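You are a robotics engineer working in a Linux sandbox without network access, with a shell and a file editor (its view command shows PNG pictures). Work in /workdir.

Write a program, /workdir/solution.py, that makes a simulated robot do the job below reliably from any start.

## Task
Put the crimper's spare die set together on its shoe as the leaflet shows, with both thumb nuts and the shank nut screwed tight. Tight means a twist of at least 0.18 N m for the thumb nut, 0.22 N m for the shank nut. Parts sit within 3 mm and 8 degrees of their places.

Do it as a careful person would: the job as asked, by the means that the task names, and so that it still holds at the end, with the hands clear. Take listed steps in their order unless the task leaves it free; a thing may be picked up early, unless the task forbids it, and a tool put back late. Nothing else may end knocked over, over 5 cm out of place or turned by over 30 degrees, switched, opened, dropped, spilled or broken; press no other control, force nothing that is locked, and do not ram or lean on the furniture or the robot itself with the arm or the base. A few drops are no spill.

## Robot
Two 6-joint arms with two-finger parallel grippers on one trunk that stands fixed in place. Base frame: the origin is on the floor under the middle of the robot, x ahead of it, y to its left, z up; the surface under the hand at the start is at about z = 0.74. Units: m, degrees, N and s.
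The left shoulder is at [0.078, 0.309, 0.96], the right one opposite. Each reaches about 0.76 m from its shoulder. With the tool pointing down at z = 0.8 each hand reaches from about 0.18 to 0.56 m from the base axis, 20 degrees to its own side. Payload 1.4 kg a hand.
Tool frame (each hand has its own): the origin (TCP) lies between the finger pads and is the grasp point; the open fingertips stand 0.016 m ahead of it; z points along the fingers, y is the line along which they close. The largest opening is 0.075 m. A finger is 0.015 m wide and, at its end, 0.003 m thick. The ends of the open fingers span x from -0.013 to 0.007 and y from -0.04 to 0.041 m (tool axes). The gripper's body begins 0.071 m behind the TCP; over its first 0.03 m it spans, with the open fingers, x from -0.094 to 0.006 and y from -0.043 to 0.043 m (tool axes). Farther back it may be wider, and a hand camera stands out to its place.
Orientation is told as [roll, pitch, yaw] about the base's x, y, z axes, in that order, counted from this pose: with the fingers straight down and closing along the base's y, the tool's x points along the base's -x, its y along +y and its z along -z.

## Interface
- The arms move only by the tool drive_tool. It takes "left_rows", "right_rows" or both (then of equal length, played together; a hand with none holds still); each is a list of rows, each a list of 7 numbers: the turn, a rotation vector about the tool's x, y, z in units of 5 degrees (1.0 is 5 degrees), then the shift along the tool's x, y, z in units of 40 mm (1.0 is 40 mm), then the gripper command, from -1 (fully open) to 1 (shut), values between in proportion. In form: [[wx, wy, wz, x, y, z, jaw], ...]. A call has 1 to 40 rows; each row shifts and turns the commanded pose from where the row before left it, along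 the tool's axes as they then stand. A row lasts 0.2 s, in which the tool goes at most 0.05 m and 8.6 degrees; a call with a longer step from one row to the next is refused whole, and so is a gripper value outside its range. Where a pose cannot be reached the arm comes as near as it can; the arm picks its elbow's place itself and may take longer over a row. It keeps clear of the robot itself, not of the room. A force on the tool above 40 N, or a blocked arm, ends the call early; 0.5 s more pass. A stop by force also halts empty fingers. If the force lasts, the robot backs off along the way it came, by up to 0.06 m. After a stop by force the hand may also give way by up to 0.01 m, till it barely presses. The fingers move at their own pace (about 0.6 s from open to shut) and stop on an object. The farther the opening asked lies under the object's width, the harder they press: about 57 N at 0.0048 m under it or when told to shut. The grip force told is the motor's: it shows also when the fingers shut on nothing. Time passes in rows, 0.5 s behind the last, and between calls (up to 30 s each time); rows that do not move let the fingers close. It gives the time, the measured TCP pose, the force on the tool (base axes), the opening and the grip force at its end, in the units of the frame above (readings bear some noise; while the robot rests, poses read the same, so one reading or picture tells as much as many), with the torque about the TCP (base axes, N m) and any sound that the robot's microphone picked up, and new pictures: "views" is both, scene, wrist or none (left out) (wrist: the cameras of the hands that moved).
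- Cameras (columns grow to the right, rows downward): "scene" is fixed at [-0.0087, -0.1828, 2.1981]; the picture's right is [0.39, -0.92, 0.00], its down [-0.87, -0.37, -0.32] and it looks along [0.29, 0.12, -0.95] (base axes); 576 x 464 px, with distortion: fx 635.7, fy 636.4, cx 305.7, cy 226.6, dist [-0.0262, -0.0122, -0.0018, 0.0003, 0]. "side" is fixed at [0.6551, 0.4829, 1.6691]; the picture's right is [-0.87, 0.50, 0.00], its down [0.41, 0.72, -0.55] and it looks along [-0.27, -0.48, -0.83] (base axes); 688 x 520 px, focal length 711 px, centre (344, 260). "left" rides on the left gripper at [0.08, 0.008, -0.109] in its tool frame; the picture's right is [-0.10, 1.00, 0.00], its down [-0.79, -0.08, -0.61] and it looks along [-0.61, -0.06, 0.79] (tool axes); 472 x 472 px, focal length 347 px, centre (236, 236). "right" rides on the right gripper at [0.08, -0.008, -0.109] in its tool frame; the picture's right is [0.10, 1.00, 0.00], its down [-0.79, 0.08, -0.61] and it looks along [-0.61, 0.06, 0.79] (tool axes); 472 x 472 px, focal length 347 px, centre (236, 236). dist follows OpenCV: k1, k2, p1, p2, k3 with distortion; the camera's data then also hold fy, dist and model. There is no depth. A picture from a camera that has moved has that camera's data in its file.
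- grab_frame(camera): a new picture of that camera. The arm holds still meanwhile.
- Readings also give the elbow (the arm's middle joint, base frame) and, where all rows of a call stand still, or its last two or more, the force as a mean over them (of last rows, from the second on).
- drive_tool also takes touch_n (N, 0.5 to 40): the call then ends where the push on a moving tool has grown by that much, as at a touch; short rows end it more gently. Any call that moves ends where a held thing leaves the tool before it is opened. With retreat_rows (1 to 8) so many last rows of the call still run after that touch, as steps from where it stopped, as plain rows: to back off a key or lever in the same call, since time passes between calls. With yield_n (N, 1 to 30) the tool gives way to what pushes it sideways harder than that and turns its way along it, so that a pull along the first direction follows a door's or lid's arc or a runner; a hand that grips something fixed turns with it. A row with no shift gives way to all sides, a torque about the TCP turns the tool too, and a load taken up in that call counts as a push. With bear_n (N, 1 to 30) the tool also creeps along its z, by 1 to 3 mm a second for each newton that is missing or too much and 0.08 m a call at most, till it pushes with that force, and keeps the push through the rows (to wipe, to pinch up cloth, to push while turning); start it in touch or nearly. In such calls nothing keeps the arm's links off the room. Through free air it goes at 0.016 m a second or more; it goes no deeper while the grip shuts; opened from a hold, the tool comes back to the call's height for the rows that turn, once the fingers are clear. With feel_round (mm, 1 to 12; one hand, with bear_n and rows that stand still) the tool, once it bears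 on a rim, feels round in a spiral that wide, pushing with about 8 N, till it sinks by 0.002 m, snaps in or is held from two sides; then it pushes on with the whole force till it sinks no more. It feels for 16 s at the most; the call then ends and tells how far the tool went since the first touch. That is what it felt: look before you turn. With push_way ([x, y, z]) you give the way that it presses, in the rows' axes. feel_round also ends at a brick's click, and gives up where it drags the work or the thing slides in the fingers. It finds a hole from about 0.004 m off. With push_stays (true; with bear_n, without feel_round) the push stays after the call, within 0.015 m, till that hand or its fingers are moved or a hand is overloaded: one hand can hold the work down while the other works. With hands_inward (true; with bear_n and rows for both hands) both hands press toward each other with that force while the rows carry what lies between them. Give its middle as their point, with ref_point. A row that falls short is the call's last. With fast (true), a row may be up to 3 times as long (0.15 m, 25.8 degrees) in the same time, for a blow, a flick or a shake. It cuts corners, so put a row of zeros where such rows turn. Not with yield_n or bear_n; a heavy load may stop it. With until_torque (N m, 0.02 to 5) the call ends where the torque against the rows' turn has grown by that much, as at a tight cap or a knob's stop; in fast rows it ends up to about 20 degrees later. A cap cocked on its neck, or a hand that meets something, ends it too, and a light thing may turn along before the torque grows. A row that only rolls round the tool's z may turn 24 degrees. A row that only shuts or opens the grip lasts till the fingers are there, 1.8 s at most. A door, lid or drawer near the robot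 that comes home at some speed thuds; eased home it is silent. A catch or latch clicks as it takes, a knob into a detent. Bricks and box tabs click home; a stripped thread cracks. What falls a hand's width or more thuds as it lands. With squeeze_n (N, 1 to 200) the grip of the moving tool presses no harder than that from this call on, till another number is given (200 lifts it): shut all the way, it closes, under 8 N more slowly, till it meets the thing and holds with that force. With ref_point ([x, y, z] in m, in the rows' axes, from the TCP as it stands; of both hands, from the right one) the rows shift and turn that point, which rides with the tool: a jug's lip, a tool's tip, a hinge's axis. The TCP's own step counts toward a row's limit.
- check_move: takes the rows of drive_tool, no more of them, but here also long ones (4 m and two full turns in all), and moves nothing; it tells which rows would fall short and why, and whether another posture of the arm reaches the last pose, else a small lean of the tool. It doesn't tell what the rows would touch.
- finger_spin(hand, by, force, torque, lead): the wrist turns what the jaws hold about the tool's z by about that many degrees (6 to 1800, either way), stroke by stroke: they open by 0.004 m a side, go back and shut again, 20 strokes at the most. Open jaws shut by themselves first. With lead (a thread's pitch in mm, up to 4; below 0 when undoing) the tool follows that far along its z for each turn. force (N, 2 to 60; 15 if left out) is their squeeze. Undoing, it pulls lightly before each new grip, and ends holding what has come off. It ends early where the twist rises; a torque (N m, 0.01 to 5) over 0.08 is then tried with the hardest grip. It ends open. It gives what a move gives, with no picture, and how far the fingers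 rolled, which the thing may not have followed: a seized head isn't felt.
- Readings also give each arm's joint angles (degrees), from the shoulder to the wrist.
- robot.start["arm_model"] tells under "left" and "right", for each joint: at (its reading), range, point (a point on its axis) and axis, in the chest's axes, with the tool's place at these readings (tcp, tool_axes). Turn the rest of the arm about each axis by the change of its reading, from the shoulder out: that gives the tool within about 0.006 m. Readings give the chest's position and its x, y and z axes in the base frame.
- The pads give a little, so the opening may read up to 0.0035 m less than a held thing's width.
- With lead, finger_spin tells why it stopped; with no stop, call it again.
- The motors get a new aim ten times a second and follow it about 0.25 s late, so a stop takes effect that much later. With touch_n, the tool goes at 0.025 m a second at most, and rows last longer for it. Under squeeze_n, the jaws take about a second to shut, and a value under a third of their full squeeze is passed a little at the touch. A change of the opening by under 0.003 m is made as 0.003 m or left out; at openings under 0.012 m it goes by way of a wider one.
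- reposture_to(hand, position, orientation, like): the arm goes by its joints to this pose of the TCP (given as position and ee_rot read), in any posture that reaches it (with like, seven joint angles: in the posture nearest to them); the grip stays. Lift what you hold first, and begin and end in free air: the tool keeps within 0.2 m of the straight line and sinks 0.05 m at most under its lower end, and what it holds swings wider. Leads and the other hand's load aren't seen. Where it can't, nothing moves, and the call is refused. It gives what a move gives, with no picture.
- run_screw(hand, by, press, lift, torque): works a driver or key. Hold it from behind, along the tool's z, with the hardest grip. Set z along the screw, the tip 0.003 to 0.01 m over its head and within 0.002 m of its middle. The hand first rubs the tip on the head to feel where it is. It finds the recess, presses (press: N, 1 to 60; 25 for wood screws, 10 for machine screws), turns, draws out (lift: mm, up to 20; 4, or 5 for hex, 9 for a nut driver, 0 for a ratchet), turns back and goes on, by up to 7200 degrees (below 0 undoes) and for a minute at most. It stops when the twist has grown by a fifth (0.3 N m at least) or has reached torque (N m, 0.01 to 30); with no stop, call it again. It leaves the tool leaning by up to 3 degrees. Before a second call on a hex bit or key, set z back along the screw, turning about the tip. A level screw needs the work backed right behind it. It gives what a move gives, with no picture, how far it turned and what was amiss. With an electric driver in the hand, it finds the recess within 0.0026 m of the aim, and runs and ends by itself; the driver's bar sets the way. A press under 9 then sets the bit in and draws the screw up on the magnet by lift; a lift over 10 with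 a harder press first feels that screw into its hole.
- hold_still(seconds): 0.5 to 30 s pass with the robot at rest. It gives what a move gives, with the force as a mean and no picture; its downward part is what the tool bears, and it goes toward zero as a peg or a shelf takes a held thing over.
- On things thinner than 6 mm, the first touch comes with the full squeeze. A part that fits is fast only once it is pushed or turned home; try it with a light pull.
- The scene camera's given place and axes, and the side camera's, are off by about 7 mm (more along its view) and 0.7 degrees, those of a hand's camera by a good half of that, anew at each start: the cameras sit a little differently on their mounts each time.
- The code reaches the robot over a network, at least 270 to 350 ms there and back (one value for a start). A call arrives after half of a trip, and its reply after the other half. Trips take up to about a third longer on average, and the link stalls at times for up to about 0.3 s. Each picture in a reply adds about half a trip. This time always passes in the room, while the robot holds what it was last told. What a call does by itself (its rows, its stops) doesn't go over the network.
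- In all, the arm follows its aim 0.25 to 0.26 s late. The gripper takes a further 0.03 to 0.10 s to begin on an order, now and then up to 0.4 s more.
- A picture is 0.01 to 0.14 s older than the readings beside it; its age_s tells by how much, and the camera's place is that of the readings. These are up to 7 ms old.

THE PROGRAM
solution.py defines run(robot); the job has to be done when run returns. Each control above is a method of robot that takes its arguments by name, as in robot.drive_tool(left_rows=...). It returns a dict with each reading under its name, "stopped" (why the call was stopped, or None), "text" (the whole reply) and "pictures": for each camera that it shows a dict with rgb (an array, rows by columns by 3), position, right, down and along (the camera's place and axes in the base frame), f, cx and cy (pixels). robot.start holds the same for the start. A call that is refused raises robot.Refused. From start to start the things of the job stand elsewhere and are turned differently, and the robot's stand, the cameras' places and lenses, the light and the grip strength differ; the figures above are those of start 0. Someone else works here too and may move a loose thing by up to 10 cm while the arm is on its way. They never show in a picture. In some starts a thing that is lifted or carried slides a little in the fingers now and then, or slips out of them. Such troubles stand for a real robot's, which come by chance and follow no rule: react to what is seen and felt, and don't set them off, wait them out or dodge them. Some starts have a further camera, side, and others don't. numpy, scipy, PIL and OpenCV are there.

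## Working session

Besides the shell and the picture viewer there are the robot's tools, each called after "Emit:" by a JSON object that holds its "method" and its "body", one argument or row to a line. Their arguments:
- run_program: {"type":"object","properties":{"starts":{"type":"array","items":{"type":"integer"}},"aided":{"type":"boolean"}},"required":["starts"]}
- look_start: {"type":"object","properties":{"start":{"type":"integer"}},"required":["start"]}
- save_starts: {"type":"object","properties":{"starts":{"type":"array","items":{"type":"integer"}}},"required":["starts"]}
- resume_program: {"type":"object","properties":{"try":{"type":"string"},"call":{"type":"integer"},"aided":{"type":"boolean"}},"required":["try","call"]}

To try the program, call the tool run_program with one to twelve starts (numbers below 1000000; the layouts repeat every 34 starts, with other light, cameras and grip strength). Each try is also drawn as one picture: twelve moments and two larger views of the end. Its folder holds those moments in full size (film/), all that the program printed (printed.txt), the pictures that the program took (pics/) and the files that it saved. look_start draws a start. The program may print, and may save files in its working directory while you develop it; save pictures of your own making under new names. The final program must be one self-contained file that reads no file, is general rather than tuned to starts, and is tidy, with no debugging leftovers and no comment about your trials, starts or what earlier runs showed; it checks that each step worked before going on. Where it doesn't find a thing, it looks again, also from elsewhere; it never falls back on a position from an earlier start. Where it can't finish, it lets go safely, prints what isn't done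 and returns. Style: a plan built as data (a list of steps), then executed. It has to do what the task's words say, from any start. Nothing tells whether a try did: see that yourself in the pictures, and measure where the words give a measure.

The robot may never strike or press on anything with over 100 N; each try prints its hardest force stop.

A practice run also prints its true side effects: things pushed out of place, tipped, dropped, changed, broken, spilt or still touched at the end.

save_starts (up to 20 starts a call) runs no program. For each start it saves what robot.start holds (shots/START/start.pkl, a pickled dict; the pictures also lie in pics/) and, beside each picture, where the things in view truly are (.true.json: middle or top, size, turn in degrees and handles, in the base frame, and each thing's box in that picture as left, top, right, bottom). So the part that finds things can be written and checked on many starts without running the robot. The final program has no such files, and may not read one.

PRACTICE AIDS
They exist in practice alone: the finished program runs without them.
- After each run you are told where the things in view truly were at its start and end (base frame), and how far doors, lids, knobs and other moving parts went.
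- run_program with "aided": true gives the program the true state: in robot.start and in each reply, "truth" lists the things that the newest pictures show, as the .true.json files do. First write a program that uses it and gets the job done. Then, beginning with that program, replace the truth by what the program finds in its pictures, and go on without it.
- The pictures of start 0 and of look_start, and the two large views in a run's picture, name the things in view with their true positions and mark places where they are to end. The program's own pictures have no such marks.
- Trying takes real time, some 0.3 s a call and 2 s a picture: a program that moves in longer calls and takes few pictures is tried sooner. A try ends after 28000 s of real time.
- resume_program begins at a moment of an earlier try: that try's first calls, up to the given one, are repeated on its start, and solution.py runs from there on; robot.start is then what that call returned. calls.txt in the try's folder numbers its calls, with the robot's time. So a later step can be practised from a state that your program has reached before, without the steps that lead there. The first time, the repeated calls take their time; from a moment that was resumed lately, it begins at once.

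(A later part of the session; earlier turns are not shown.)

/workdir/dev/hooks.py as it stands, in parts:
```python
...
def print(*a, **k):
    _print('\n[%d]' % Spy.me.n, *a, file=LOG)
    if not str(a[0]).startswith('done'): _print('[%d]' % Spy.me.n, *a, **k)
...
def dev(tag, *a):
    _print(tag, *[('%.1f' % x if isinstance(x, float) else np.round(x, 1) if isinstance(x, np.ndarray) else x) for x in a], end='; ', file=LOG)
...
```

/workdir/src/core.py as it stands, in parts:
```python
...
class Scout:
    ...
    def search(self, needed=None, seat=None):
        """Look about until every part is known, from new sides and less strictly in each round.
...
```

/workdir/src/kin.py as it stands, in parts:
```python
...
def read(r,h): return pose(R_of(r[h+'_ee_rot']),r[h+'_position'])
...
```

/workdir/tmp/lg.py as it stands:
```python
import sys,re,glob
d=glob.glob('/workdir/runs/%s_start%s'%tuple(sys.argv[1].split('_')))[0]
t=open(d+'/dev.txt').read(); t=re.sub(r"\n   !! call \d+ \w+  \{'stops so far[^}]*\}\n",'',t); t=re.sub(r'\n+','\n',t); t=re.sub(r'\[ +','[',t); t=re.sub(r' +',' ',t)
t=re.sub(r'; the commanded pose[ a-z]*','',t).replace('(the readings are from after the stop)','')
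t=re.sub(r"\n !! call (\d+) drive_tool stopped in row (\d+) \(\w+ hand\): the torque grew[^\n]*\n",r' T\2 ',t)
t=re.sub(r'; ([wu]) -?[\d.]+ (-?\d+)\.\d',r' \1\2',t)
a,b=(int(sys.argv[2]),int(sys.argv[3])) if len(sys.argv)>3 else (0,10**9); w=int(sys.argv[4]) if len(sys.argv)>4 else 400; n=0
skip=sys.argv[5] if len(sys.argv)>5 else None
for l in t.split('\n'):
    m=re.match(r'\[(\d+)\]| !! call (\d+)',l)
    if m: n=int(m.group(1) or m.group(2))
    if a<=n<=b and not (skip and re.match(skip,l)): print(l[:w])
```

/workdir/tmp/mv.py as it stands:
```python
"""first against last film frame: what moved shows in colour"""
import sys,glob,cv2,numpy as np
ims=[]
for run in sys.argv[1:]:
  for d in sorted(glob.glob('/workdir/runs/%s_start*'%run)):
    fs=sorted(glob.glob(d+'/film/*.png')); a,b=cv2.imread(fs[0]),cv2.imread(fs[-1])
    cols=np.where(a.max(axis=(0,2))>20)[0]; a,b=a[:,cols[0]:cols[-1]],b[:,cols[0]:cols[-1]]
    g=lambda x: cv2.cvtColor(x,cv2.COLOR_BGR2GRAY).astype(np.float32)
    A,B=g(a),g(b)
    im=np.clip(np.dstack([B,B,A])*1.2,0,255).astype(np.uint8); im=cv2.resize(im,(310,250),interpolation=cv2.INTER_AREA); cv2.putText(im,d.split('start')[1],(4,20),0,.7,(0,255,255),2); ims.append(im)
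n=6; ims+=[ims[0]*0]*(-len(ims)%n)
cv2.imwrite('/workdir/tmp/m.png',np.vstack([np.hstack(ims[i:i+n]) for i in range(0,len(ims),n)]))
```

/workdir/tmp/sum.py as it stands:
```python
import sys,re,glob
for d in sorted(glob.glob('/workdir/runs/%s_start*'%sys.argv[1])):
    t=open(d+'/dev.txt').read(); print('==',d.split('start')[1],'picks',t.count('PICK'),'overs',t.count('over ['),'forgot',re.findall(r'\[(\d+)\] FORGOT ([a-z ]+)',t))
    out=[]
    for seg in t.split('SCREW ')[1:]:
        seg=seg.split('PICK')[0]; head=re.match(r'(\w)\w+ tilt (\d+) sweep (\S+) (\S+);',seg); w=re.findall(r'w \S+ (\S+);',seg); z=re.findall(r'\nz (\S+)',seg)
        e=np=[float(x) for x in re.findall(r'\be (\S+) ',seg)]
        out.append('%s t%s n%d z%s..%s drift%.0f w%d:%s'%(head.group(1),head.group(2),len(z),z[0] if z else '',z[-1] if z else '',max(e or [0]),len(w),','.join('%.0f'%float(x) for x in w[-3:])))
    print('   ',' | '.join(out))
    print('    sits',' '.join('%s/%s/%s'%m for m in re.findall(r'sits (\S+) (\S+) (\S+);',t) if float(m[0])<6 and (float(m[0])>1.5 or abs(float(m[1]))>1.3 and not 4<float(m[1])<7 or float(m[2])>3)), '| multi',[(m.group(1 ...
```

Emit:
{"method": "run_program", "body": {
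  "starts": [374,375,376,377,378,379,380,381,382,383,384,385]
}}

```text
start 374: the program ran to its end; ended at 1984 s after 858 calls; force stops 0; side effects: none; picture: runs/048_start374/film.png
truly, at the start (base frame, m): die block middle [0.33, -0.025, 0.751], turned -141.0 degrees; die clamp middle [0.293, -0.155, 0.745], turned 105.0 degrees; guide pillar middle [0.374, 0.202, 0.794], turned -85.0 degrees; die spring middle [0.651, 0.165, 0.762], turned 100.0 degrees; die clamp middle [0.252, -0.231, 0.745], turned -107.0 degrees; guide pillar middle [0.381, 0.112, 0.794], turned -85.0 degrees; die spring middle [0.455, 0.068, 0.762], turned 119.0 degrees; strip stop pin middle [0.434, 0.267, 0.753], turned 73.0 degrees; punch plate middle [0.528, -0.388, 0.763], turned 100.0 degrees; curling punch middle [0.255, -0.007, 0.763], turned -169.0 degrees; thumb nut middle [0.351, -0.1, 0.747], turned -93.0 degrees; thumb nut middle [0.386, -0.542, 0.747], turned 0.0 degrees; shank nut middle [0.254, -0.439, 0.757], turned -132.0 degrees; die parts board middle [0.372, -0.345, 0.744], turned -90.0 degrees; pin holder middle [0.338, 0.154, 0.754], turned -85.0 degrees; plate rest middle [0.529, -0.329, 0.747], turned -86.0 degrees
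truly, at the end (base frame, m): die block middle [0.437, -0.08, 0.769], turned 90.0 degrees; die clamp middle [0.436, -0.049, 0.769], turned 90.0 degrees; guide pillar middle [0.437, -0.156, 0.79], turned -56.0 degrees; die spring middle [0.437, -0.155, 0.786], turned 101.0 degrees; die clamp middle [0.437, -0.111, 0.769], turned -90.0 degrees; guide pillar middle [0.438, -0.004, 0.79], turned -102.0 degrees; die spring middle [0.438, -0.004, 0.786], turned 86.0 degrees; strip stop pin middle [0.4, -0.08, 0.764], turned 59.0 degrees; punch plate middle [0.437, -0.079, 0.819], turned -91.0 degrees; curling punch middle [0.438, -0.079, 0.815], turned -178.0 degrees; thumb nut middle [0.437, -0.049, 0.781], turned -21.0 degrees; thumb nut middle [0.437, -0.111, 0.781], turned 114.0 degrees; shank nut middle [0.437, -0.079, 0.843], turned 139.0 degrees; die parts board middle [0.372, -0.345, 0.744], turned -90.0 degrees
cpu 431

start 375: the program ran to its end; ended at 2170 s after 884 calls; force stops 0; side effects: none; picture: runs/048_start375/film.png
truly, at the start (base frame, m): die block middle [0.408, -0.36, 0.751], turned 138.0 degrees; die clamp middle [0.252, -0.157, 0.745], turned 3.0 degrees; guide pillar middle [0.49, 0.362, 0.794], turned -82.0 degrees; die spring middle [0.504, 0.094, 0.762], turned -118.0 degrees; die clamp middle [0.436, -0.186, 0.753], turned 109.0 degrees; guide pillar middle [0.503, 0.273, 0.794], turned -82.0 degrees; die spring middle [0.247, 0.114, 0.762], turned 81.0 degrees; strip stop pin middle [0.491, 0.006, 0.753], turned -15.0 degrees; punch plate middle [0.317, -0.01, 0.754], turned 140.0 degrees; curling punch middle [0.365, 0.441, 0.763], turned -167.0 degrees; thumb nut middle [0.318, 0.133, 0.747],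 turned -153.0 degrees; thumb nut middle [0.365, -0.202, 0.755], turned -43.0 degrees; shank nut middle [0.289, -0.16, 0.757], turned -178.0 degrees; die parts board middle [0.381, -0.178, 0.744], turned -90.0 degrees; plate rest middle [0.517, -0.195, 0.747], turned -90.0 degrees; pin holder middle [0.457, 0.312, 0.754], turned -82.0 degrees
truly, at the end (base frame, m): die block middle [0.437, 0.07, 0.769], turned 90.0 degrees; die clamp middle [0.438, 0.039, 0.769], turned 90.0 degrees; guide pillar middle [0.436, -0.005, 0.79], turned -124.0 degrees; die spring middle [0.438, 0.147, 0.786], turned 162.0 degrees; die clamp middle [0.437, 0.101, 0.769], turned -89.0 degrees; guide pillar middle [0.438, 0.147, 0.79], turned -91.0 degrees; die spring middle [0.436, -0.006, 0.786], turned 47.0 degrees; strip stop pin middle [0.4, 0.07, 0.764], turned -16.0 degrees; punch plate middle [0.437, 0.071, 0.819], turned 88.0 degrees; curling punch middle [0.437, 0.071, 0.815], turned 118.0 degrees; thumb nut middle [0.437, 0.101, 0.781], turned 146.0 degrees; thumb nut middle [0.437, 0.039, 0.781], turned 86.0 degrees; shank nut middle [0.437, 0.071, 0.843], turned 150.0 degrees
[95] clamp on the right stud: the clamp can be neither taken nor pushed
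cpu 563

start 376: the program ran to its end; ended at 2612 s after 1164 calls; force stops 0; side effects: none; picture: runs/048_start376/film.png
truly, at the start (base frame, m): die block middle [0.41, -0.247, 0.751], turned 178.0 degrees; die clamp middle [0.674, 0.091, 0.745], turned 154.0 degrees; guide pillar middle [0.675, 0.269, 0.794], turned -95.0 degrees; die spring middle [0.425, 0.346, 0.762], turned 29.0 degrees; die clamp middle [0.422, -0.44, 0.745], turned -97.0 degrees; guide pillar middle [0.667, 0.18, 0.794], turned -95.0 degrees; die spring middle [0.441, 0.166, 0.762], turned -1.0 degrees; strip stop pin middle [0.562, 0.35, 0.753], turned -54.0 degrees; punch plate middle [0.691, -0.053, 0.75], turned -85.0 degrees; curling punch middle [0.436, 0.059, 0.763], turned 64.0 degrees; thumb nut middle [0.584, -0.316, 0.755], turned 16.0 degrees; thumb nut middle [0.652, -0.182, 0.747], turned -100.0 degrees; shank nut middle [0.554, -0.452, 0.757], turned 35.0 degrees; die parts board middle [0.53, -0.302, 0.744], turned -92.0 degrees
truly, at the end (base frame, m): die block middle [0.587, -0.03, 0.769], turned 90.0 degrees; die clamp middle [0.587, 0.001, 0.769], turned 89.0 degrees; guide pillar middle [0.587, -0.106, 0.79], turned -146.0 degrees; die spring middle [0.587, -0.106, 0.786], turned -34.0 degrees; die clamp middle [0.587, -0.061, 0.769], turned 90.0 degrees; guide pillar middle [0.588, 0.046, 0.79], turned -124.0 degrees; die spring middle [0.588, 0.046, 0.786], turned -58.0 degrees; strip stop pin middle [0.55, -0.03, 0.764], turned -66.0 degrees; punch plate middle [0.587, -0.029, 0.819], turned -91.0 degrees; curling punch middle [0.587, -0.029, 0.815], turned 24.0 degrees; thumb nut middle [0.587, -0.061, 0.781], turned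 69.0 degrees; thumb nut middle [0.587, 0.001, 0.781], turned -62.0 degrees; shank nut middle [0.587, -0.029, 0.843], turned 134.0 degrees
[644] thumb nut tight on the right stud: the fingers have come off the thumb nut
[678] thumb nut tight on the right stud: the right arm stopped: stopped in row 3 (right hand): the held thing left the tool; the commanded pose is now the measured one
cpu 573

start 377: the program ran to its end; ended at 2368 s after 1005 calls; force stops 0; side effects: none; picture: runs/048_start377/film.png
truly, at the start (base frame, m): die block middle [0.347, -0.258, 0.751], turned 4.0 degrees; die clamp middle [0.536, -0.143, 0.753], turned -137.0 degrees; guide pillar middle [0.589, 0.288, 0.794], turned -86.0 degrees; die spring middle [0.469, 0.369, 0.762], turned -127.0 degrees; die clamp middle [0.456, -0.209, 0.753], turned 66.0 degrees; guide pillar middle [0.595, 0.198, 0.794], turned -86.0 degrees; die spring middle [0.338, 0.262, 0.762], turned 93.0 degrees; strip stop pin middle [0.396, 0.159, 0.753], turned -113.0 degrees; punch plate middle [0.617, -0.239, 0.764], turned -90.0 degrees; curling punch middle [0.439, 0.087, 0.763], turned 91.0 degrees; thumb nut middle [0.74, -0.256, 0.747], turned 115.0 degrees; thumb nut middle [0.36, -0.041, 0.747], turned -10.0 degrees; shank nut middle [0.397, -0.356, 0.757], turned -39.0 degrees; pin holder middle [0.552, 0.24, 0.754], turned -86.0 degrees; die parts board middle [0.482, -0.245, 0.744], turned -84.0 degrees
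truly, at the end (base frame, m): die block middle [0.537, 0.02, 0.769], turned -90.0 degrees; die clamp middle [0.537, 0.051, 0.769], turned -90.0 degrees; guide pillar middle [0.537, -0.056, 0.79], turned -124.0 degrees; die spring middle [0.536, -0.055, 0.786], turned -130.0 degrees; die clamp middle [0.537, -0.011, 0.769], turned 91.0 degrees; guide pillar middle [0.537, 0.096, 0.79], turned -102.0 degrees; die spring middle [0.537, 0.096, 0.786], turned -168.0 degrees; strip stop pin middle [0.5, 0.021, 0.764], turned -98.0 degrees; punch plate middle [0.537, 0.021, 0.819], turned -91.0 degrees; curling punch middle [0.537, 0.021, 0.815], turned 65.0 degrees; thumb nut middle [0.537, -0.011, 0.781], turned 179.0 degrees; thumb nut middle [0.537, 0.051, 0.781], turned -20.0 degrees; shank nut middle [0.537, 0.021, 0.843], turned -153.0 degrees
cpu 656

start 378: the program ran to its end; ended at 2256 s after 1046 calls; force stops 0; side effects: none; picture: runs/048_start378/film.png
truly, at the start (base frame, m): die block middle [0.533, -0.477, 0.751], turned 67.0 degrees; die clamp middle [0.362, 0.004, 0.745], turned 143.0 degrees; guide pillar middle [0.589, 0.27, 0.794], turned -94.0 degrees; die spring middle [0.618, 0.107, 0.762], turned -113.0 degrees; die clamp middle [0.355, -0.383, 0.745], turned -17.0 degrees; guide pillar middle [0.583, 0.18, 0.794], turned -94.0 degrees; die spring middle [0.417, 0.018, 0.762], turned -116.0 degrees; strip stop pin middle [0.659, 0.298, 0.753], turned -19.0 degrees; punch plate middle [0.445, -0.152, 0.756], turned 0.0 degrees; curling punch middle [0.43, 0.174, 0.763], turned -154.0 degrees; thumb nut middle [0.48, -0.358, 0.755], turned -57.0 degrees; thumb nut middle [0.448, -0.437, 0.747], turned -69.0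 degrees; shank nut middle [0.354, -0.283, 0.756], turned -152.0 degrees; die parts board middle [0.472, -0.295, 0.744], turned -90.0 degrees; plate rest middle [0.617, -0.295, 0.747], turned -90.0 degrees; pin holder middle [0.546, 0.228, 0.754], turned -94.0 degrees
truly, at the end (base frame, m): die block middle [0.537, -0.03, 0.769], turned 90.0 degrees; die clamp middle [0.538, 0.002, 0.769], turned -93.0 degrees; guide pillar middle [0.536, -0.106, 0.79], turned -139.0 degrees; die spring middle [0.538, 0.046, 0.786], turned -145.0 degrees; die clamp middle [0.537, -0.062, 0.769], turned -90.0 degrees; guide pillar middle [0.538, 0.046, 0.79], turned -102.0 degrees; die spring middle [0.536, -0.106, 0.786], turned -119.0 degrees; strip stop pin middle [0.5, -0.03, 0.764], turned -87.0 degrees; punch plate middle [0.537, -0.029, 0.819], turned -92.0 degrees; curling punch middle [0.537, -0.029, 0.815], turned -157.0 degrees; thumb nut middle [0.537, 0.001, 0.781], turned 0.0 degrees; thumb nut middle [0.537, -0.061, 0.781], turned -8.0 degrees; shank nut middle [0.537, -0.029, 0.843], turned 125.0 degrees
cpu 511

start 379: the program ran to its end; ended at 2936 s after 1227 calls; force stops 0; side effects: none; picture: runs/048_start379/film.png
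truly, at the start (base frame, m): die block middle [0.512, -0.22, 0.759], turned -19.0 degrees; die clamp middle [0.439, 0.044, 0.745], turned 96.0 degrees; guide pillar middle [0.589, 0.392, 0.794], turned -80.0 degrees; die spring middle [0.501, 0.139, 0.762], turned 82.0 degrees; die clamp middle [0.395, -0.137, 0.75], turned 95.0 degrees; guide pillar middle [0.605, 0.304, 0.794], turned -80.0 degrees; die spring middle [0.446, 0.416, 0.762], turned -9.0 degrees; strip stop pin middle [0.681, 0.42, 0.753], turned 146.0 degrees; punch plate middle [0.69, -0.331, 0.76], turned -62.0 degrees; curling punch middle [0.427, 0.177, 0.763], turned 99.0 degrees; thumb nut middle [0.414, -0.321, 0.747], turned 165.0 degrees; thumb nut middle [0.716, -0.087, 0.747], turned 178.0 degrees; shank nut middle [0.492, -0.342, 0.757], turned 135.0 degrees; die parts board middle [0.48, -0.175, 0.744], turned -86.0 degrees; pin holder middle [0.557, 0.341, 0.754], turned -80.0 degrees
truly, at the end (base frame, m): die block middle [0.587, 0.071, 0.769], turned -90.0 degrees; die clamp middle [0.587, 0.101, 0.769], turned -90.0 degrees; guide pillar middle [0.586, -0.005, 0.79], turned -124.0 degrees; die spring middle [0.588, 0.147, 0.786], turned 52.0 degrees; die clamp middle [0.587, 0.039, 0.769], turned -89.0 degrees; guide pillar middle [0.588, 0.146, 0.79], turned -85.0 degrees; die spring middle [0.586, -0.005, 0.786], turned -11.0 degrees; strip stop pin middle [0.55, 0.07, 0.764], turned 98.0 degrees; punch plate middle [0.587, 0.071, 0.819], turned -92.0 degrees; curling punch middle [0.587, 0.071, 0.815], turned 174.0 degrees; thumb nut middle [0.587, 0.039, 0.781], turned -112.0 degrees; thumb nut middle [0.587, 0.101, 0.781], turned 145.0 degrees; shank nut middle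 [0.587, 0.071, 0.843], turned 115.0 degrees
[294] thumb nut tight on the left stud: the thumb nut does not go in
cpu 917

start 380: the program ran to its end; ended at 2527 s after 1064 calls; force stops 1, the hardest at 40 N; side effects: none; picture: runs/048_start380/film.png
truly, at the start (base frame, m): die block middle [0.522, -0.073, 0.759], turned 115.0 degrees; die clamp middle [0.423, 0.103, 0.745], turned 47.0 degrees; guide pillar middle [0.577, 0.381, 0.794], turned -104.0 degrees; die spring middle [0.36, 0.346, 0.762], turned 3.0 degrees; die clamp middle [0.351, -0.256, 0.745], turned 177.0 degrees; guide pillar middle [0.556, 0.294, 0.794], turned -104.0 degrees; die spring middle [0.357, 0.22, 0.762], turned 40.0 degrees; strip stop pin middle [0.41, 0.293, 0.753], turned -172.0 degrees; punch plate middle [0.62, -0.325, 0.761], turned 103.0 degrees; curling punch middle [0.675, 0.366, 0.763], turned -139.0 degrees; thumb nut middle [0.446, 0.013, 0.747], turned 44.0 degrees; thumb nut middle [0.462, -0.38, 0.747], turned -42.0 degrees; shank nut middle [0.326, -0.181, 0.757], turned 24.0 degrees; pin holder middle [0.528, 0.347, 0.754], turned -104.0 degrees; die parts board middle [0.472, -0.195, 0.744], turned -90.0 degrees
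truly, at the end (base frame, m): die block middle [0.537, 0.07, 0.769], turned 89.0 degrees; die clamp middle [0.536, 0.102, 0.769], turned 90.0 degrees; guide pillar middle [0.536, -0.006, 0.79], turned -124.0 degrees; die spring middle [0.536, -0.005, 0.786], turned 46.0 degrees; die clamp middle [0.537, 0.039, 0.769], turned 90.0 degrees; guide pillar middle [0.538, 0.146, 0.79], turned -124.0 degrees; die spring middle [0.538, 0.147, 0.786], turned 96.0 degrees; strip stop pin middle [0.5, 0.071, 0.764], turned 175.0 degrees; punch plate middle [0.537, 0.071, 0.819], turned 88.0 degrees; curling punch middle [0.537, 0.071, 0.815], turned -163.0 degrees; thumb nut middle [0.537, 0.101, 0.781], turned 22.0 degrees; thumb nut middle [0.537, 0.039, 0.781], turned -52.0 degrees; shank nut middle [0.537, 0.071, 0.843], turned -2.0 degrees
[355] thumb nut tight on the right stud: the thumb nut is not where it was
[790] punch through the boss: the left arm stopped: stopped in row 1 (left hand): the force on the tool passed its limit at 40 N (the readings are from after the stop); the commanded pose is now the measured one
cpu 713

start 381: the program ran to its end; ended at 2157 s after 942 calls; force stops 0; side effects: none; picture: runs/048_start381/film.png
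truly, at the start (base frame, m): die block middle [0.298, -0.362, 0.757], turned 107.0 degrees; die clamp middle [0.306, 0.054, 0.745], turned -42.0 degrees; guide pillar middle [0.449, 0.331, 0.794], turned -89.0 degrees; die spring middle [0.239, 0.234, 0.762], turned -80.0 degrees; die clamp middle [0.269, -0.1, 0.745], turned 12.0 degrees; guide pillar middle [0.45, 0.241, 0.794], turned -89.0 degrees; die spring middle [0.336, 0.432, 0.762], turned -126.0 degrees; strip stop pin middle [0.433, 0.19, 0.753], turned -68.0 degrees; punch plate middle [0.606, -0.291, 0.759], turned 3.0 degrees; curling punch middle [0.547, 0.334, 0.763], turned 71.0 degrees; thumb nut middle [0.326, -0.041, 0.747], turned -43.0 degrees; thumb nut middle [0.333, -0.307, 0.755], turned -143.0 degrees; shank nut middle [0.275, -0.22, 0.765], turned -126.0 degrees; die parts board middle [0.336, -0.248, 0.744], turned -97.0 degrees; plate rest middle [0.521, -0.262, 0.747], turned -93.0 degrees; leaflet middle [0.625, 0.065, 0.873], turned -88.0 degrees
truly, at the end (base frame, m): die block middle [0.437, 0.02, 0.769], turned -90.0 degrees; die clamp middle [0.437, 0.051, 0.769], turned -90.0 degrees; guide pillar middle [0.436, -0.056, 0.79], turned -141.0 degrees; die spring middle [0.438, 0.096, 0.786], turned -133.0 degrees; die clamp middle [0.437, -0.011, 0.769], turned 89.0 degrees; guide pillar middle [0.438, 0.096, 0.79], turned -102.0 degrees; die spring middle [0.436, -0.056, 0.786], turned 64.0 degrees; strip stop pin middle [0.4, 0.02, 0.764], turned 17.0 degrees; punch plate middle [0.437, 0.021, 0.819], turned 88.0 degrees; curling punch middle [0.437, 0.021, 0.815], turned -46.0 degrees; thumb nut middle [0.437, 0.051, 0.781], turned -90.0 degrees; thumb nut middle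 [0.437, -0.011, 0.781], turned -51.0 degrees; shank nut middle [0.437, 0.021, 0.843], turned -8.0 degrees
[739] punch through the boss: the left arm stopped: stopped in row 5 (left hand): the held thing left the tool; the commanded pose is now the measured one
cpu 454

start 382: the program ran to its end; ended at 2405 s after 1009 calls; force stops 0; side effects: none; picture: runs/048_start382/film.png
truly, at the start (base frame, m): die block middle [0.284, -0.271, 0.757], turned 111.0 degrees; die clamp middle [0.28, -0.152, 0.745], turned -160.0 degrees; guide pillar middle [0.536, 0.275, 0.794], turned -87.0 degrees; die spring middle [0.514, 0.04, 0.762], turned 20.0 degrees; die clamp middle [0.399, -0.497, 0.745], turned 40.0 degrees; guide pillar middle [0.541, 0.185, 0.794], turned -87.0 degrees; die spring middle [0.341, -0.004, 0.762], turned 127.0 degrees; strip stop pin middle [0.502, -0.005, 0.747], turned -76.0 degrees; punch plate middle [0.518, -0.185, 0.757], turned -102.0 degrees; curling punch middle [0.43, 0.175, 0.763], turned -173.0 degrees; thumb nut middle [0.567, -0.447, 0.747], turned 8.0 degrees; thumb nut middle [0.278, -0.425, 0.747], turned 117.0 degrees; shank nut middle [0.35, -0.113, 0.757], turned -100.0 degrees; die parts board middle [0.372, -0.345, 0.744], turned -90.0 degrees; pin holder middle [0.499, 0.227, 0.754], turned -87.0 degrees; plate rest middle [0.535, -0.322, 0.747], turned -89.0 degrees
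truly, at the end (base frame, m): die block middle [0.437, -0.08, 0.769], turned 90.0 degrees; die clamp middle [0.436, -0.049, 0.769], turned -90.0 degrees; guide pillar middle [0.436, -0.156, 0.79], turned -124.0 degrees; die spring middle [0.438, -0.003, 0.786], turned -43.0 degrees; die clamp middle [0.436, -0.111, 0.769], turned 90.0 degrees; guide pillar middle [0.438, -0.004, 0.79], turned -124.0 degrees; die spring middle [0.436, -0.156, 0.786], turned 121.0 degrees; strip stop pin middle [0.4, -0.08, 0.764], turned -89.0 degrees; punch plate middle [0.437, -0.079, 0.819], turned -91.0 degrees; thumb nut middle [0.437, -0.111, 0.781], turned 111.0 degrees; thumb nut middle [0.437, -0.049, 0.781], turned -76.0 degrees; shank nut middle [0.437, -0.079, 0.843], turned 111.0 degrees; die parts board middle [0.372, -0.345, 0.744], turned -90.0 degrees
[156] thumb nut tight on the left stud: the thumb nut is not where it was
[841] shank nut tight on the boss: the left arm stopped: out of reach
[850] shank nut tight on the boss: the left arm stopped: out of reach
cpu 793

start 383: the program ran to its end; ended at 2115 s after 893 calls; force stops 0; side effects: none; picture: runs/048_start383/film.png
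truly, at the start (base frame, m): die block middle [0.318, -0.113, 0.751], turned 106.0 degrees; die clamp middle [0.303, -0.376, 0.745], turned -120.0 degrees; guide pillar middle [0.532, 0.278, 0.794], turned -59.0 degrees; die spring middle [0.421, 0.006, 0.762], turned -23.0 degrees; die clamp middle [0.412, -0.183, 0.745], turned -162.0 degrees; guide pillar middle [0.578, 0.2, 0.794], turned -59.0 degrees; die spring middle [0.354, -0.015, 0.762], turned 38.0 degrees; strip stop pin middle [0.317, 0.232, 0.753], turned -139.0 degrees; punch plate middle [0.598, -0.429, 0.758], turned 35.0 degrees; curling punch middle [0.472, 0.095, 0.763], turned -149.0 degrees; thumb nut middle [0.575, -0.08, 0.747], turned 59.0 degrees; thumb nut middle [0.299, -0.481, 0.747], turned 20.0 degrees; shank nut middle [0.445, -0.496, 0.757], turned 7.0 degrees; die parts board middle [0.422, -0.345, 0.744], turned -90.0 degrees; plate rest middle [0.561, -0.366, 0.747], turned -86.0 degrees; pin holder middle [0.521, 0.219, 0.754], turned -59.0 degrees
truly, at the end (base frame, m): die block middle [0.487, -0.08, 0.769], turned 90.0 degrees; die clamp middle [0.486, -0.111, 0.769], turned 90.0 degrees; guide pillar middle [0.486, -0.156, 0.79], turned -101.0 degrees; die spring middle [0.488, -0.004, 0.786], turned 25.0 degrees; die clamp middle [0.487, -0.048, 0.769], turned -90.0 degrees; guide pillar middle [0.488, -0.004, 0.79], turned -79.0 degrees; die spring middle [0.486, -0.156, 0.786], turned 50.0 degrees; strip stop pin middle [0.45, -0.08, 0.764], turned 162.0 degrees; punch plate middle [0.487, -0.08, 0.819], turned 88.0 degrees; curling punch middle [0.487, -0.08, 0.815], turned -163.0 degrees; thumb nut middle [0.487, -0.049, 0.781], turned 131.0 degrees; thumb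 nut middle [0.487, -0.111, 0.781], turned 152.0 degrees; shank nut middle [0.487, -0.08, 0.843], turned -165.0 degrees; die parts board middle [0.422, -0.345, 0.744], turned -90.0 degrees
[728] shank nut tight on the boss: the shank nut is not where it was
cpu 530

start 384: the program ran to its end; ended at 2301 s after 1049 calls; force stops 1, the hardest at 40 N; side effects: none; picture: runs/048_start384/film.png
truly, at the start (base frame, m): die block middle [0.582, -0.034, 0.751], turned -173.0 degrees; die clamp middle [0.383, -0.139, 0.745], turned 114.0 degrees; guide pillar middle [0.38, 0.259, 0.794], turned -60.0 degrees; die spring middle [0.531, 0.158, 0.762], turned -74.0 degrees; die clamp middle [0.306, -0.303, 0.745], turned -109.0 degrees; guide pillar middle [0.424, 0.18, 0.794], turned -60.0 degrees; die spring middle [0.582, 0.114, 0.762], turned 40.0 degrees; strip stop pin middle [0.608, 0.245, 0.753], turned -154.0 degrees; punch plate middle [0.61, -0.368, 0.757], turned -20.0 degrees; curling punch middle [0.577, 0.037, 0.763], turned 163.0 degrees; thumb nut middle [0.287, -0.12, 0.747], turned 116.0 degrees; thumb nut middle [0.313, -0.246, 0.747], turned 4.0 degrees; shank nut middle [0.486, -0.22, 0.765], turned 166.0 degrees; die parts board middle [0.429, -0.324, 0.744], turned -90.0 degrees; pin holder middle [0.367, 0.2, 0.754], turned -60.0 degrees; plate rest middle [0.569, -0.27, 0.747], turned -82.0 degrees
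truly, at the end (base frame, m): die block middle [0.487, -0.03, 0.769], turned 90.0 degrees; die clamp middle [0.487, 0.001, 0.769], turned 90.0 degrees; guide pillar middle [0.486, -0.106, 0.79], turned -168.0 degrees; die spring middle [0.486, -0.106, 0.786], turned -32.0 degrees; die clamp middle [0.487, -0.062, 0.769], turned 90.0 degrees; guide pillar middle [0.488, 0.046, 0.79], turned -79.0 degrees; die spring middle [0.488, 0.046, 0.786], turned 11.0 degrees; strip stop pin middle [0.45, -0.03, 0.764], turned -154.0 degrees; punch plate middle [0.487, -0.03, 0.819], turned 88.0 degrees; curling punch middle [0.487, -0.031, 0.815], turned -94.0 degrees; thumb nut middle [0.487, 0.001, 0.781], turned 112.0 degrees; thumb nut middle [0.487, -0.061, 0.781], turned -77.0 degrees; shank nut middle [0.487, -0.03, 0.843], turned 46.0 degrees
[127] clamp on the right stud: the clamp is not where it was
[656] spring over the left pillar: the spring is not where it was
[760] punch plate on the pillars: the punch plate has slipped
[839] punch through the boss: the left arm stopped: stopped in row 14 (left hand): the force on the tool passed its limit at 40 N (the readings are from after the stop); the commanded pose is now the measured one
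[1024] shank nut tight on the boss: the fingers do not get round the shank nut
cpu 530

start 385: the program ran to its end; ended at 2550 s after 1122 calls; force stops 0; side effects: none; picture: runs/048_start385/film.png
truly, at the start (base frame, m): die block middle [0.642, 0.076, 0.751], turned 126.0 degrees; die clamp middle [0.499, -0.178, 0.753], turned -57.0 degrees; guide pillar middle [0.435, 0.355, 0.794], turned -54.0 degrees; die spring middle [0.426, 0.164, 0.762], turned -11.0 degrees; die clamp middle [0.362, -0.193, 0.745], turned 36.0 degrees; guide pillar middle [0.487, 0.282, 0.794], turned -54.0 degrees; die spring middle [0.675, 0.379, 0.762], turned -42.0 degrees; strip stop pin middle [0.56, -0.038, 0.753], turned 29.0 degrees; punch plate middle [0.544, -0.324, 0.75], turned -170.0 degrees; curling punch middle [0.369, 0.047, 0.763], turned 133.0 degrees; thumb nut middle [0.442, 0.088, 0.747], turned -92.0 degrees; thumb nut middle [0.391, -0.337, 0.747], turned -138.0 degrees; shank nut middle [0.359, -0.049, 0.757], turned 17.0 degrees; pin holder middle [0.429, 0.296, 0.754], turned -54.0 degrees; die parts board middle [0.491, -0.177, 0.744], turned -93.0 degrees
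truly, at the end (base frame, m): die block middle [0.537, 0.07, 0.769], turned 90.0 degrees; die clamp middle [0.536, 0.102, 0.769], turned -90.0 degrees; guide pillar middle [0.536, -0.006, 0.79], turned -41.0 degrees; die spring middle [0.538, 0.146, 0.786], turned -16.0 degrees; die clamp middle [0.537, 0.04, 0.769], turned 90.0 degrees; guide pillar middle [0.538, 0.146, 0.79], turned -56.0 degrees; die spring middle [0.536, -0.005, 0.786], turned -24.0 degrees; strip stop pin middle [0.5, 0.07, 0.764], turned -50.0 degrees; punch plate middle [0.537, 0.071, 0.819], turned -92.0 degrees; curling punch middle [0.537, 0.071, 0.815], turned 156.0 degrees; thumb nut middle [0.537, 0.101, 0.781], turned 11.0 degrees; thumb nut middle [0.537, 0.039, 0.781], turned -180.0 degrees; shank nut middle [0.537, 0.071, 0.843], turned 146.0 degrees
[781] spring over the right pillar: the spring is not where it was
[923] shank nut tight on the boss: the left arm stopped: stopped in row 5 (left hand): the held thing left the tool; the commanded pose is now the measured one
cpu 704
```

```bash
cd /workdir; cp -r parts tmp/parts_048; python tmp/sum.py 048 | cut -c1-260; python tmp/mv.py 048 | tail -15; python tmp/lg.py 048_380 775 800 400; python tmp/lg.py 048_384 820 850 400
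```

```text
== 374 picks 14 overs 14 forgot []
    r t10 n15 z5.9..0.6 drift3 w3:26,33,38 | r t0 n15 z5.8..2.5 drift4 w4:23,31,38 | r t10 n8 z4.9..0.0 drift3 w19:38,45,49
    sits 1.4/2.6/2.5 | multi []
== 375 picks 15 overs 15 forgot []
    l t0 n15 z6.1..1.0 drift2 w5:29,31,36 | l t10 n15 z6.1..1.3 drift2 w3:18,29,39 | l t10 n8 z5.1..0.8 drift1 w14:43,44,51
    sits 0.1/1.8/0.1 0.3/3.9/0.3 | multi []
== 376 picks 16 overs 16 forgot []
    l t50 n24 z5.9..-0.1 drift3 w7:24,33,40 | r t40 n23 z6.1..0.2 drift4 w16:-2,3,11 | r t40 n3 z0.2..0.2 drift0 w3:23,25,31 | r t50 n1 z0.2..0.2 drift0 w14:26,34,34 | r t50 n13 z5.2..0.9 drift2 w12:40,48,49
    sits 1.9/5.5/0.3 | multi []
== 377 picks 14 overs 14 forgot []
    l t30 n18 z6.0..0.3 drift2 w8:31,32,35 | l t40 n24 z5.9..-0.1 drift2 w4:18,36,37 | l t40 n12 z5.1..1.4 drift3 w21:37,45,49
    sits 0.8/0.8/3.5 | multi []
== 378 picks 15 overs 15 forgot [('66', 'spring'), ('99', 'thumb nut')]
    l t40 n25 z6.0..-0.1 drift4 w21:29,37,35 | r t30 n18 z6.2..0.5 drift5 w12:31,35,42 | r t40 n11 z5.4..1.8 drift3 w18:43,44,52
    sits 0.5/1.4/0.3 2.2/0.6/1.3 | multi []
== 379 picks 18 overs 21 forgot []
    l t40 n21 z5.9..0.1 drift2 w5:22,35,34 | l t40 n26 z5.8..-0.1 drift4 w5:22,33,42 | l t50 n11 z5.3..1.0 drift4 w13:43,46,49
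    sits  | multi [('thumb nut', 4)]
== 380 picks 18 overs 17 forgot [('355', 'thumb nut'), ('872', 'shank nut')]
    l t20 n17 z6.1..0.4 drift1 w6:24,34,40 | l t30 n19 z6.2..0.4 drift2 w5:30,34,48 | l t40 n10 z5.4..1.1 drift2 w13:46,44,48
    sits 0.6/2.4/1.0 3.7/10.9/38.2 3.5/10.7/38.1 3.2/10.2/38.2 | multi []
== 381 picks 16 overs 15 forgot []
    l t0 n15 z5.8..0.9 drift2 w4:30,33,39 | l t10 n15 z6.3..1.6 drift3 w8:18,32,37 | l t10 n8 z5.0..0.4 drift2 w17:44,45,46
    sits 1.3/1.5/0.7 | multi []
== 382 picks 21 overs 18 forgot [('106', 'shank nut'), ('156', 'thumb nut')]
    r t0 n15 z6.0..1.2 drift5 w3:22,32,36 | r t0 n15 z5.6..2.5 drift4 w6:24,35,32 | r t0 n8 z4.6..0.9 drift2 w10:38,46,46
    sits 1.3/2.4/1.0 0.3/3.9/0.1 | multi []
== 383 picks 15 overs 14 forgot [('728', 'shank nut')]
    r t10 n15 z6.2..1.0 drift3 w3:23,37,39 | r t0 n16 z6.2..2.9 drift4 w4:29,37,38 | r t10 n9 z5.2..0.6 drift3 w10:43,46,45
    sits 1.5/2.6/1.1 0.7/1.4/1.0 | multi []
== 384 picks 18 overs 16 forgot [('127', 'clamp'), ('656', 'spring'), ('656', 'punch')]
    l t20 n17 z6.2..0.5 drift3 w3:21,33,38 | r t10 n15 z5.9..1.0 drift2 w3:22,36,41 | r t20 n12 z5.2..0.8 drift2 w0: | r t20 n1 z0.9..0.9 drift0 w10:42,48,53
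    sits  | multi [('clamp', 2)]
== 385 picks 18 overs 19 forgot [('65', 'die block'), ('781', 'spring')]
    l t20 n15 z6.2..0.4 drift2 w3:24,34,43 | l t30 n19 z6.0..0.2 drift3 w11:31,35,38 | l t30 n12 z6.6..0.8 drift3 w12:38,46,56
    sits 0.7/2.4/0.3 3.7/3.2/6.1 | multi [('clamp', 3)]
[777] place direct cost 2.7 drop 0 width 14.6 slid [-0.9 -0.3 -0.8 0.1 -0.2 -0.3]; over [-0.6 -0.3 39.3 0.1 0.3 0.1]; in 0 26.9; in 0 15.7; in 0 4.9; in 0 2.3; in 0 2.2; 
 !! call 790 drive_tool stopped in row 1 (left hand): the force on the tool passed its limit at 40 N (the readings {}
[790] punch through the boss: the left arm stopped: stopped in row 1 (left hand): the force on the tool passed its limit at 40 N 
in 0 14.7; in 0 2.6; in 0 1.9; in 0 1.9; 
[825] place direct cost 1.2 drop 0 width 14.4 slid [-1. -0.3 0.3 0.5 -0.1 -0.2]; over [-0.1 -0.1 39.5 -0. 0.2 -0.3]; in 0 28.2; in 0 18.5; in 0 7.6; in 0 2.0; in 0 1.7; 
 !! call 839 drive_tool stopped in row 14 (left hand): the force on the tool passed its limit at 40 N (the reading {}
[839] punch through the boss: the left arm stopped: stopped in row 14 (left hand): the force on the tool passed its limit at 40 N 
in 0 5.8; in 0 2.0; in 0 1.4; in 0 1.3; 
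```

```bash
cd /workdir && cat tmp/mv.py | head -20; python tmp/lg.py 048_379 215 345 700; echo; python tmp/lg.py 048_382 805 900 400; echo;  python tmp/lg.py 048_380 860 975 500
```

```text
"""first against last film frame: what moved shows in colour"""
import sys,glob,cv2,numpy as np
ims=[]
for run in sys.argv[1:]:
  for d in sorted(glob.glob('/workdir/runs/%s_start*'%run)):
    fs=sorted(glob.glob(d+'/film/*.png')); a,b=cv2.imread(fs[0]),cv2.imread(fs[-1])
    cols=np.where(a.max(axis=(0,2))>20)[0]; a,b=a[:,cols[0]:cols[-1]],b[:,cols[0]:cols[-1]]
    g=lambda x: cv2.cvtColor(x,cv2.COLOR_BGR2GRAY).astype(np.float32)
    A,B=g(a),g(b)
    im=np.clip(np.dstack([B,B,A])*1.2,0,255).astype(np.uint8); im=cv2.resize(im,(310,250),interpolation=cv2.INTER_AREA); cv2.putText(im,d.split('start')[1],(4,20),0,.7,(0,255,255),2); ims.append(im)
n=6; ims+=[ims[0]*0]*(-len(ims)%n)
cv2.imwrite('/workdir/tmp/m.png',np.vstack([np.hstack(ims[i:i+n]) for i in range(0,len(ims),n)]))
[223] done: clamp on the right stud
sits 229.5 -34.1 1.1; 
[226] t=699 PICK thumb nut right direct tilt 56 cost 6.1 opening 42.6; 
[240] place direct cost 4.4 drop 4.5 width 24.0 slid [1.5 0.1 -1.4 0. 0.8 0.4]; over [-2.7 -0.9 9.8 0.2 0.6 0.3]; in 0 5.8; in 0 5.8; in 2 6.3; in 3.5 6.2; over [-0.7 0.1 10. -0.5 0.1 0. ]; in 0 6.5; in 0 6.0; in 2 6.5; in 3.5 6.6; over [-0.5 -0.2 13.3 0.1 -0.1 -0.1]; in 0 8.8; in 0 8.4; in 2 6.5; in 2 6.5; in 3.5 6.6; over [-0.8 0.4 13.5 -0. -0. 0.1]; in 0 8.6; in 0 7.9; in 2 6.6; in 3.5 6.5; 
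[294] thumb nut tight on the left stud: the thumb nut does not go in
in 0 16.6; in 0 4.8; in 0 0.9; in 0 0.9; in 0 0.7; 
[313] FOUND thumb nut 0.63/0.63 at [0.411, 0.04, 0.753] tilt 91 (at); sits 189.7 -21.2 91.3; 
[315] t=903 PICK thumb nut right direct tilt -31 cost 1.8 opening 42.6; 
[329] place direct cost 7.0 drop 4.5 width 23.4 slid [-1.2 0. -0.5 0.3 -1.3 0.3]; over [-0.2 -0.6 10.8 0.1 0.1 0.2]; in 0 7.8; in 0 7.6; in 2 7.6; in 3.5 6.0; in 3.5 5.8; sits 0.5 6.1 0.2; 
SCREW left tilt 40 sweep 40.0 -80.0; 
z 5.9 take [1.5 8.8 -1.1]; 
z 5.9 take [0.6 -4.6 0.9]; 
z 5.9 take [-0.2 -2.4 0.4]; e 0.4 3; e 0.4 6; e 0.8 3; e 0.8 0; 
z 5.9 take [-2.2 1.1 -0.3]; e 0.8 3; e 0.6 6; e 0.8 1; e 0.9 3; 
z 5.3 take [-0.5 0.5 -2.9]; e 1.0 5; e 1.0 3; e 0.3 2; e 0.5 4; 
z 5.3 take [-1.2 -0.8 1.1]; e 0.7 4; e 0.5 5; e 0.8 7; e 0.9 3; 
z 4.7 take [-1.2 1.5 0. ]; e 0.8 2; e 0.9 2; e 1.1 5; e 1.7 6; 
z 4.7 take [-0.8 0.1 0.7]; e 0.8 0; e 1.0 4; e 1.1 5; e 1.0 2; 
z 4.0 take [0.1 -0.8 -0.2]; e 1.2 2; e 1.2 3; e 0.9 4; e 0.6 3; 
z 4.0 take [-1.5 0.1 -0.2]; e 0.9 2; e 0.9 6; e 1.1 5; e 1.0 3; 
z 3.4 take [-1. 0.9 0.2]; e 1.0 5; e 1.0 6; e 1.2 5; e 1.4 6; 
z 3.4 take [-0.9 -0.8 -0.7]; e 1.1 5; e 0.9 3; e 2.1 2; e 2.2 -1; 
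z 2.7 take [0.8 -0.8 -0.2]; e 1.6 4; e 1.7 4; e 1.0 4; e 0.7 0; 
z 2.7 take [0. -0.5 1.1]; e 1.1 8; e 1.4 9; e 0.8 3; e 0.6 3; 
z 2.1 take [-0.9 -0.6 0.2]; e 1.0 6; e 1.0 6; e 1.2 2; e 1.2 4; 
z 2.1 take [-0.5 -0.9 0.6]; e 0.7 4; e 1.1 4; e 1.5 3; e 1.4 6; 
z 1.4 take [-0.1 -1.5 0.9]; e 0.6 4; e 1.2 2; e 1.8 1; e 1.9 6; 
z 1.4 take [-0.7 -0.1 1. ]; e 0.7 5; e 1.3 3; e 1.2 -3; e 0.8 4; 
z 0.7 take [0.3 -1.2 1.2]; e 0.9 1; e 1.1 -1; e 1.4 6; e 1.3 0; 
z 0.7 take [-1.6 0.6 0.8]; e 0.9 3; e 1.1 1; e 1.4 10;  T3 e 1.1 -2; 
z 0.1 take [-0.6 0.6 0.9] w37 w15 w22 w35 w34; sits 0.3 0.1 0.2; 

[808] done: punch through the boss
sits 84.1 -63.2 91.3; 
[811] t=1877 PICK shank nut left via tilt 19 cost 0.4 opening 33.8; 
[824] place via cost 0.7 drop 0 width 14.9 slid [0.1 -0.2 -0.9 0.2 0.5 -0.4]; over [-1.1 -0.3 2.8 0.1 0.3 -0.2]; in 0 0.1; sits 175.1 -63.6 92.0; 
[838] t=1949 PICK shank nut left direct tilt -36 cost 1.5 opening 52.0; 
 !! call 841 drive_tool {'left hand out of reach, approached as far as the arm can': "row 1 (row 1: the arm would meet the robot's body; short by 0.007 m and 1.0 degrees)"}
[841] shank nut tight on the boss: the left arm stopped: out of reach
sits 174.8 -63.2 92.1; 
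[847] t=1995 PICK shank nut left direct tilt -36 cost 3.8 opening 52.0; 
 !! call 850 drive_tool {'left hand out of reach, approached as far as the arm can': "row 1 (row 1: the arm would meet the robot's body; short by 0.009 m and 1.0 degrees)"}
[850] shank nut tight on the boss: the left arm stopped: out of reach
sits 174.8 -63.1 92.2; 
[856] t=2041 PICK shank nut right via tilt 7 cost 0.1 opening 52.0; 
[872] place via cost 0.5 drop 0 width 33.8 slid [3. 0.1 -0.8 0.1 0.1 -0.2]; over [-0.1 -0.5 3.2 -0.2 -0.2 0.1]; in 0 1.5; in 0 1.4; in 0 1.4; sits 193.5 -63.3 92.3; 
[888] t=2122 PICK shank nut right direct tilt 52 cost 2.0 opening 52.0; 

[872] FORGOT shank nut; 
[891] FOUND shank nut 0.70/0.77 at [0.535, 0.064, 0.849] tilt 38 sits 3.7 10.9 38.2; sits 3.5 10.7 38.1; sits 3.2 10.2 38.2; 
[898] t=2155 PICK shank nut right via tilt 53 cost 2.1 opening 33.8; 
[911] place via cost 0.1 drop 0 width 14.9 slid [0.1 -0.2 -0.1 0.3 0.2 -0.2]; over [-0.3 -1.6 2.3 -0.5 0.3 -0.1]; in 0 0.6; sits 189.5 -80.7 0.4; 
[925] t=2224 PICK shank nut left direct tilt 25 cost 0.4 opening 33.8; 
[938] place direct cost 2.0 drop 6 width 14.9 slid [-0.6 0.4 -1. -0.7 0.1 0.2]; over [-0.5 0.1 19.9 0.2 -0. -0.1]; in 0 13.9; in 0 7.5; in 0 5.1; sits 0.3 4.9 0.7; 
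SCREW left tilt 40 sweep 40.0 -90.0; 
z 5.4 take [-0.3 -1.3 0.5]; e 0.2 5; e 0.5 4; e 0.3 6; e 1.2 7; e 0.8 6; 
z 5.4 take [-0.6 0.1 1. ]; e 0.9 5; e 0.7 4; e 0.9 4; e 1.0 2; e 0.8 2; 
z 4.4 take [0.4 0.5 0.4]; e 0.9 3; e 1.3 4; e 0.4 6; e 0.4 1; e 0.5 9; 
z 4.4 take [-0.6 -0.5 -1.2]; e 0.7 1; e 0.9 7; e 0.8 10; e 0.9 1; e 0.9 2; 
z 3.7 take [-1.6 0.6 -0.1]; e 1.6 4; e 1.5 4; e 1.0 1; e 1.2 1; e 1.3 3; 
z 3.7 take [-0.1 -0.4 0.6]; e 1.2 1; e 1.4 3; e 1.2 4; e 1.3 2; e 1.4 7; 
z 2.8 take [-0.3 -0.8 0.5]; e 0.4 4; e 0.8 1; e 0.5 2; e 0.5 4; e 0.6 6; 
z 2.8 take [-0.8 -0.7 -0.8]; e 0.4 5; e 0.7 2; e 1.0 6; e 0.8 2; e 0.5 5; 
z 1.6 take [-0.7 -0.4 0.1]; e 0.8 5; e 1.0 11;  T5 e 0.7 0; 
z 1.1 take [2.5 -0.3 0.2] w11 w19 w21 w23 w22 w28 w34 w34 w38 w41 w46 w44 w48; sits 0.5 0.8 0.8; 
```

```bash
cd /workdir && python - <<'E'
import glob,re,collections
sunk={'die block':2.5,'clamp':12,'thumb nut':6.2,'stop pin':4,'pillar':4,'spring':20,'punch plate':6,'punch':5,'shank nut':9}
out=collections.defaultdict(list)
for f in sorted(glob.glob('runs/03[6-9]*/dev.txt')+glob.glob('runs/04*/dev.txt')):
    t=open(f).read(); t=re.sub(r"\n   !! call \d+ \w+  \{'stops so far[^}]*\}\n",'',t); kind=None
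    for l in t.split('\n'):
        m=re.search(r'PICK (.*) (left|right)',l)
        if m: kind=m.group(1)
        if 'place direct' in l:
            seq=[(float(a),float(b)) for a,b in re.findall(r'in ([\d.]+) (-?[\d.]+)',l)]
            for (r0,h0),(r1,h1) in zip(seq,seq[1:]):
                if r1>r0 and h0<sunk[kind]: out[kind].append('%.1f>%.1f'%(h0,h1))
for k,v in out.items(): print(k,len(v),' '.join(v))
E
```

```text
thumb nut 100 6.1>5.7 5.7>5.7 5.5>5.2 5.7>5.6 5.6>5.4 5.9>5.9 5.9>5.8 5.6>6.0 6.0>6.0 5.5>5.1 5.6>5.5 5.5>5.5 5.5>5.4 5.8>5.3 5.6>5.8 5.8>5.8 6.1>5.9 5.9>5.5 6.0>6.0 5.7>5.2 5.6>5.3 5.6>5.5 6.0>6.4 5.9>5.8 5.8>5.8 5.7>5.8 5.8>5.8 5.6>5.4 5.7>5.3 5.6>5.4 5.6>6.0 6.0>6.3 5.7>5.5 5.5>5.7 5.5>4.8 5.7>5.5 5.5>5.3 5.7>5.7 5.7>5.4 5.6>5.1 5.8>6.2 5.6>5.9 5.9>5.9 5.7>5.9 5.9>5.7 5.7>5.8 5.8>5.7 6.0>5.7 5.7>5.4 5.8>5.7 5.7>5.6 5.7>5.1 5.9>5.1 5.6>5.6 5.6>5.4 5.9>5.9 5.9>6.0 5.7>5.7 5.7>5.5 5.6>5.7 5.7>5.7 6.0>5.7 5.7>5.5 5.6>5.2 5.6>5.6 5.6>5.3 5.6>5.2 5.7>5.8 5.8>5.9 5.7>5.9 5.9>5.9 5.6>6.0 6.0>6.0 5.9>5.7 5.7>5.3 5.5>5.6 5.6>5.5 5.8>5.7 5.7>5.6 5.5>5.8 5.8>6.1 5.8>5.3 6.1>5.8 5.8>5.7 6.1>6.1 6.1>5.8 5.8>6.3 6.0>6.5 5.8>6.0 6.0>6.0 5.7>5.7 5.7>5.3 5.9>5.6 5.6>5.6 5.5>5.6 5.6>5.4 5.6>5.7 5.7>5.8 5.6>5.6 5.6>5.2
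spring 64 1.7>1.4 1.4>1.4 1.5>1.6 1.6>1.5 1.4>1.4 1.4>1.3 1.1>0.9 1.2>1.1 1.1>1.1 1.5>1.5 1.5>1.5 2.2>2.3 2.3>2.1 2.1>2.3 2.3>2.2 1.4>1.5 1.5>1.5 1.3>1.5 1.3>-0.1 3.3>3.4 1.4>1.3 1.3>1.2 1.0>1.0 1.8>1.9 1.9>1.9 2.1>2.2 2.2>2.1 2.9>3.0 3.0>2.9 16.9>16.8 16.8>16.7 16.2>16.6 16.6>16.6 1.3>1.1 1.1>1.0 1.3>1.1 1.1>1.3 1.1>0.9 1.6>1.3 1.3>1.4 1.5>1.6 1.6>1.6 1.9>1.7 1.7>1.5 2.0>1.7 1.7>1.6 1.2>1.4 1.4>1.4 1.3>1.6 1.6>1.6 1.1>1.3 1.3>1.0 1.5>1.5 1.5>1.4 1.4>0.8 1.3>1.6 1.6>1.6 1.1>0.8 1.4>1.5 1.5>1.5 1.7>1.7 1.7>1.7 1.7>2.3 2.3>2.0
punch 69 1.1>0.9 2.1>1.9 1.9>2.0 2.3>1.8 1.8>1.8 1.8>1.6 1.6>1.8 1.8>1.2 1.2>1.3 2.2>2.4 2.4>2.3 1.0>0.8 1.9>2.1 2.1>2.0 1.4>1.9 1.9>2.1 1.2>7.1 2.2>2.2 2.2>2.0 2.5>2.9 2.9>2.8 1.9>1.7 1.7>1.8 1.4>1.6 1.6>1.6 2.1>2.1 2.1>2.1 2.5>2.0 2.0>2.0 1.0>1.1 1.1>0.9 1.4>1.7 1.9>1.9 1.9>1.9 1.6>1.4 1.4>1.4 2.1>1.9 1.9>1.7 1.9>1.5 1.5>1.2 3.8>3.7 3.7>3.7 2.1>1.9 1.9>2.0 4.4>4.7 4.7>4.8 1.0>0.9 1.6>1.4 1.4>1.3 3.1>3.5 3.5>3.2 1.2>1.2 1.2>1.2 2.1>1.9 1.9>2.0 3.0>3.1 3.1>3.2 2.1>2.3 2.3>2.2 1.3>1.3 1.3>1.0 1.0>1.5 1.5>1.5 2.2>2.2 2.2>2.2 2.3>2.3 2.3>2.6 1.3>1.4 1.4>1.6
shank nut 8 7.3>7.0 7.0>4.6 7.2>4.4 7.4>4.9 8.0>8.2 8.2>8.6 8.1>8.5 8.5>8.7
punch plate 2 1.8>-0.4 1.9>0.6
clamp 6 5.9>5.1 5.1>4.4 4.2>-2.5 9.2>0.1 6.6>6.0 6.0>5.9
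die block 1 2.4>-1.4
```

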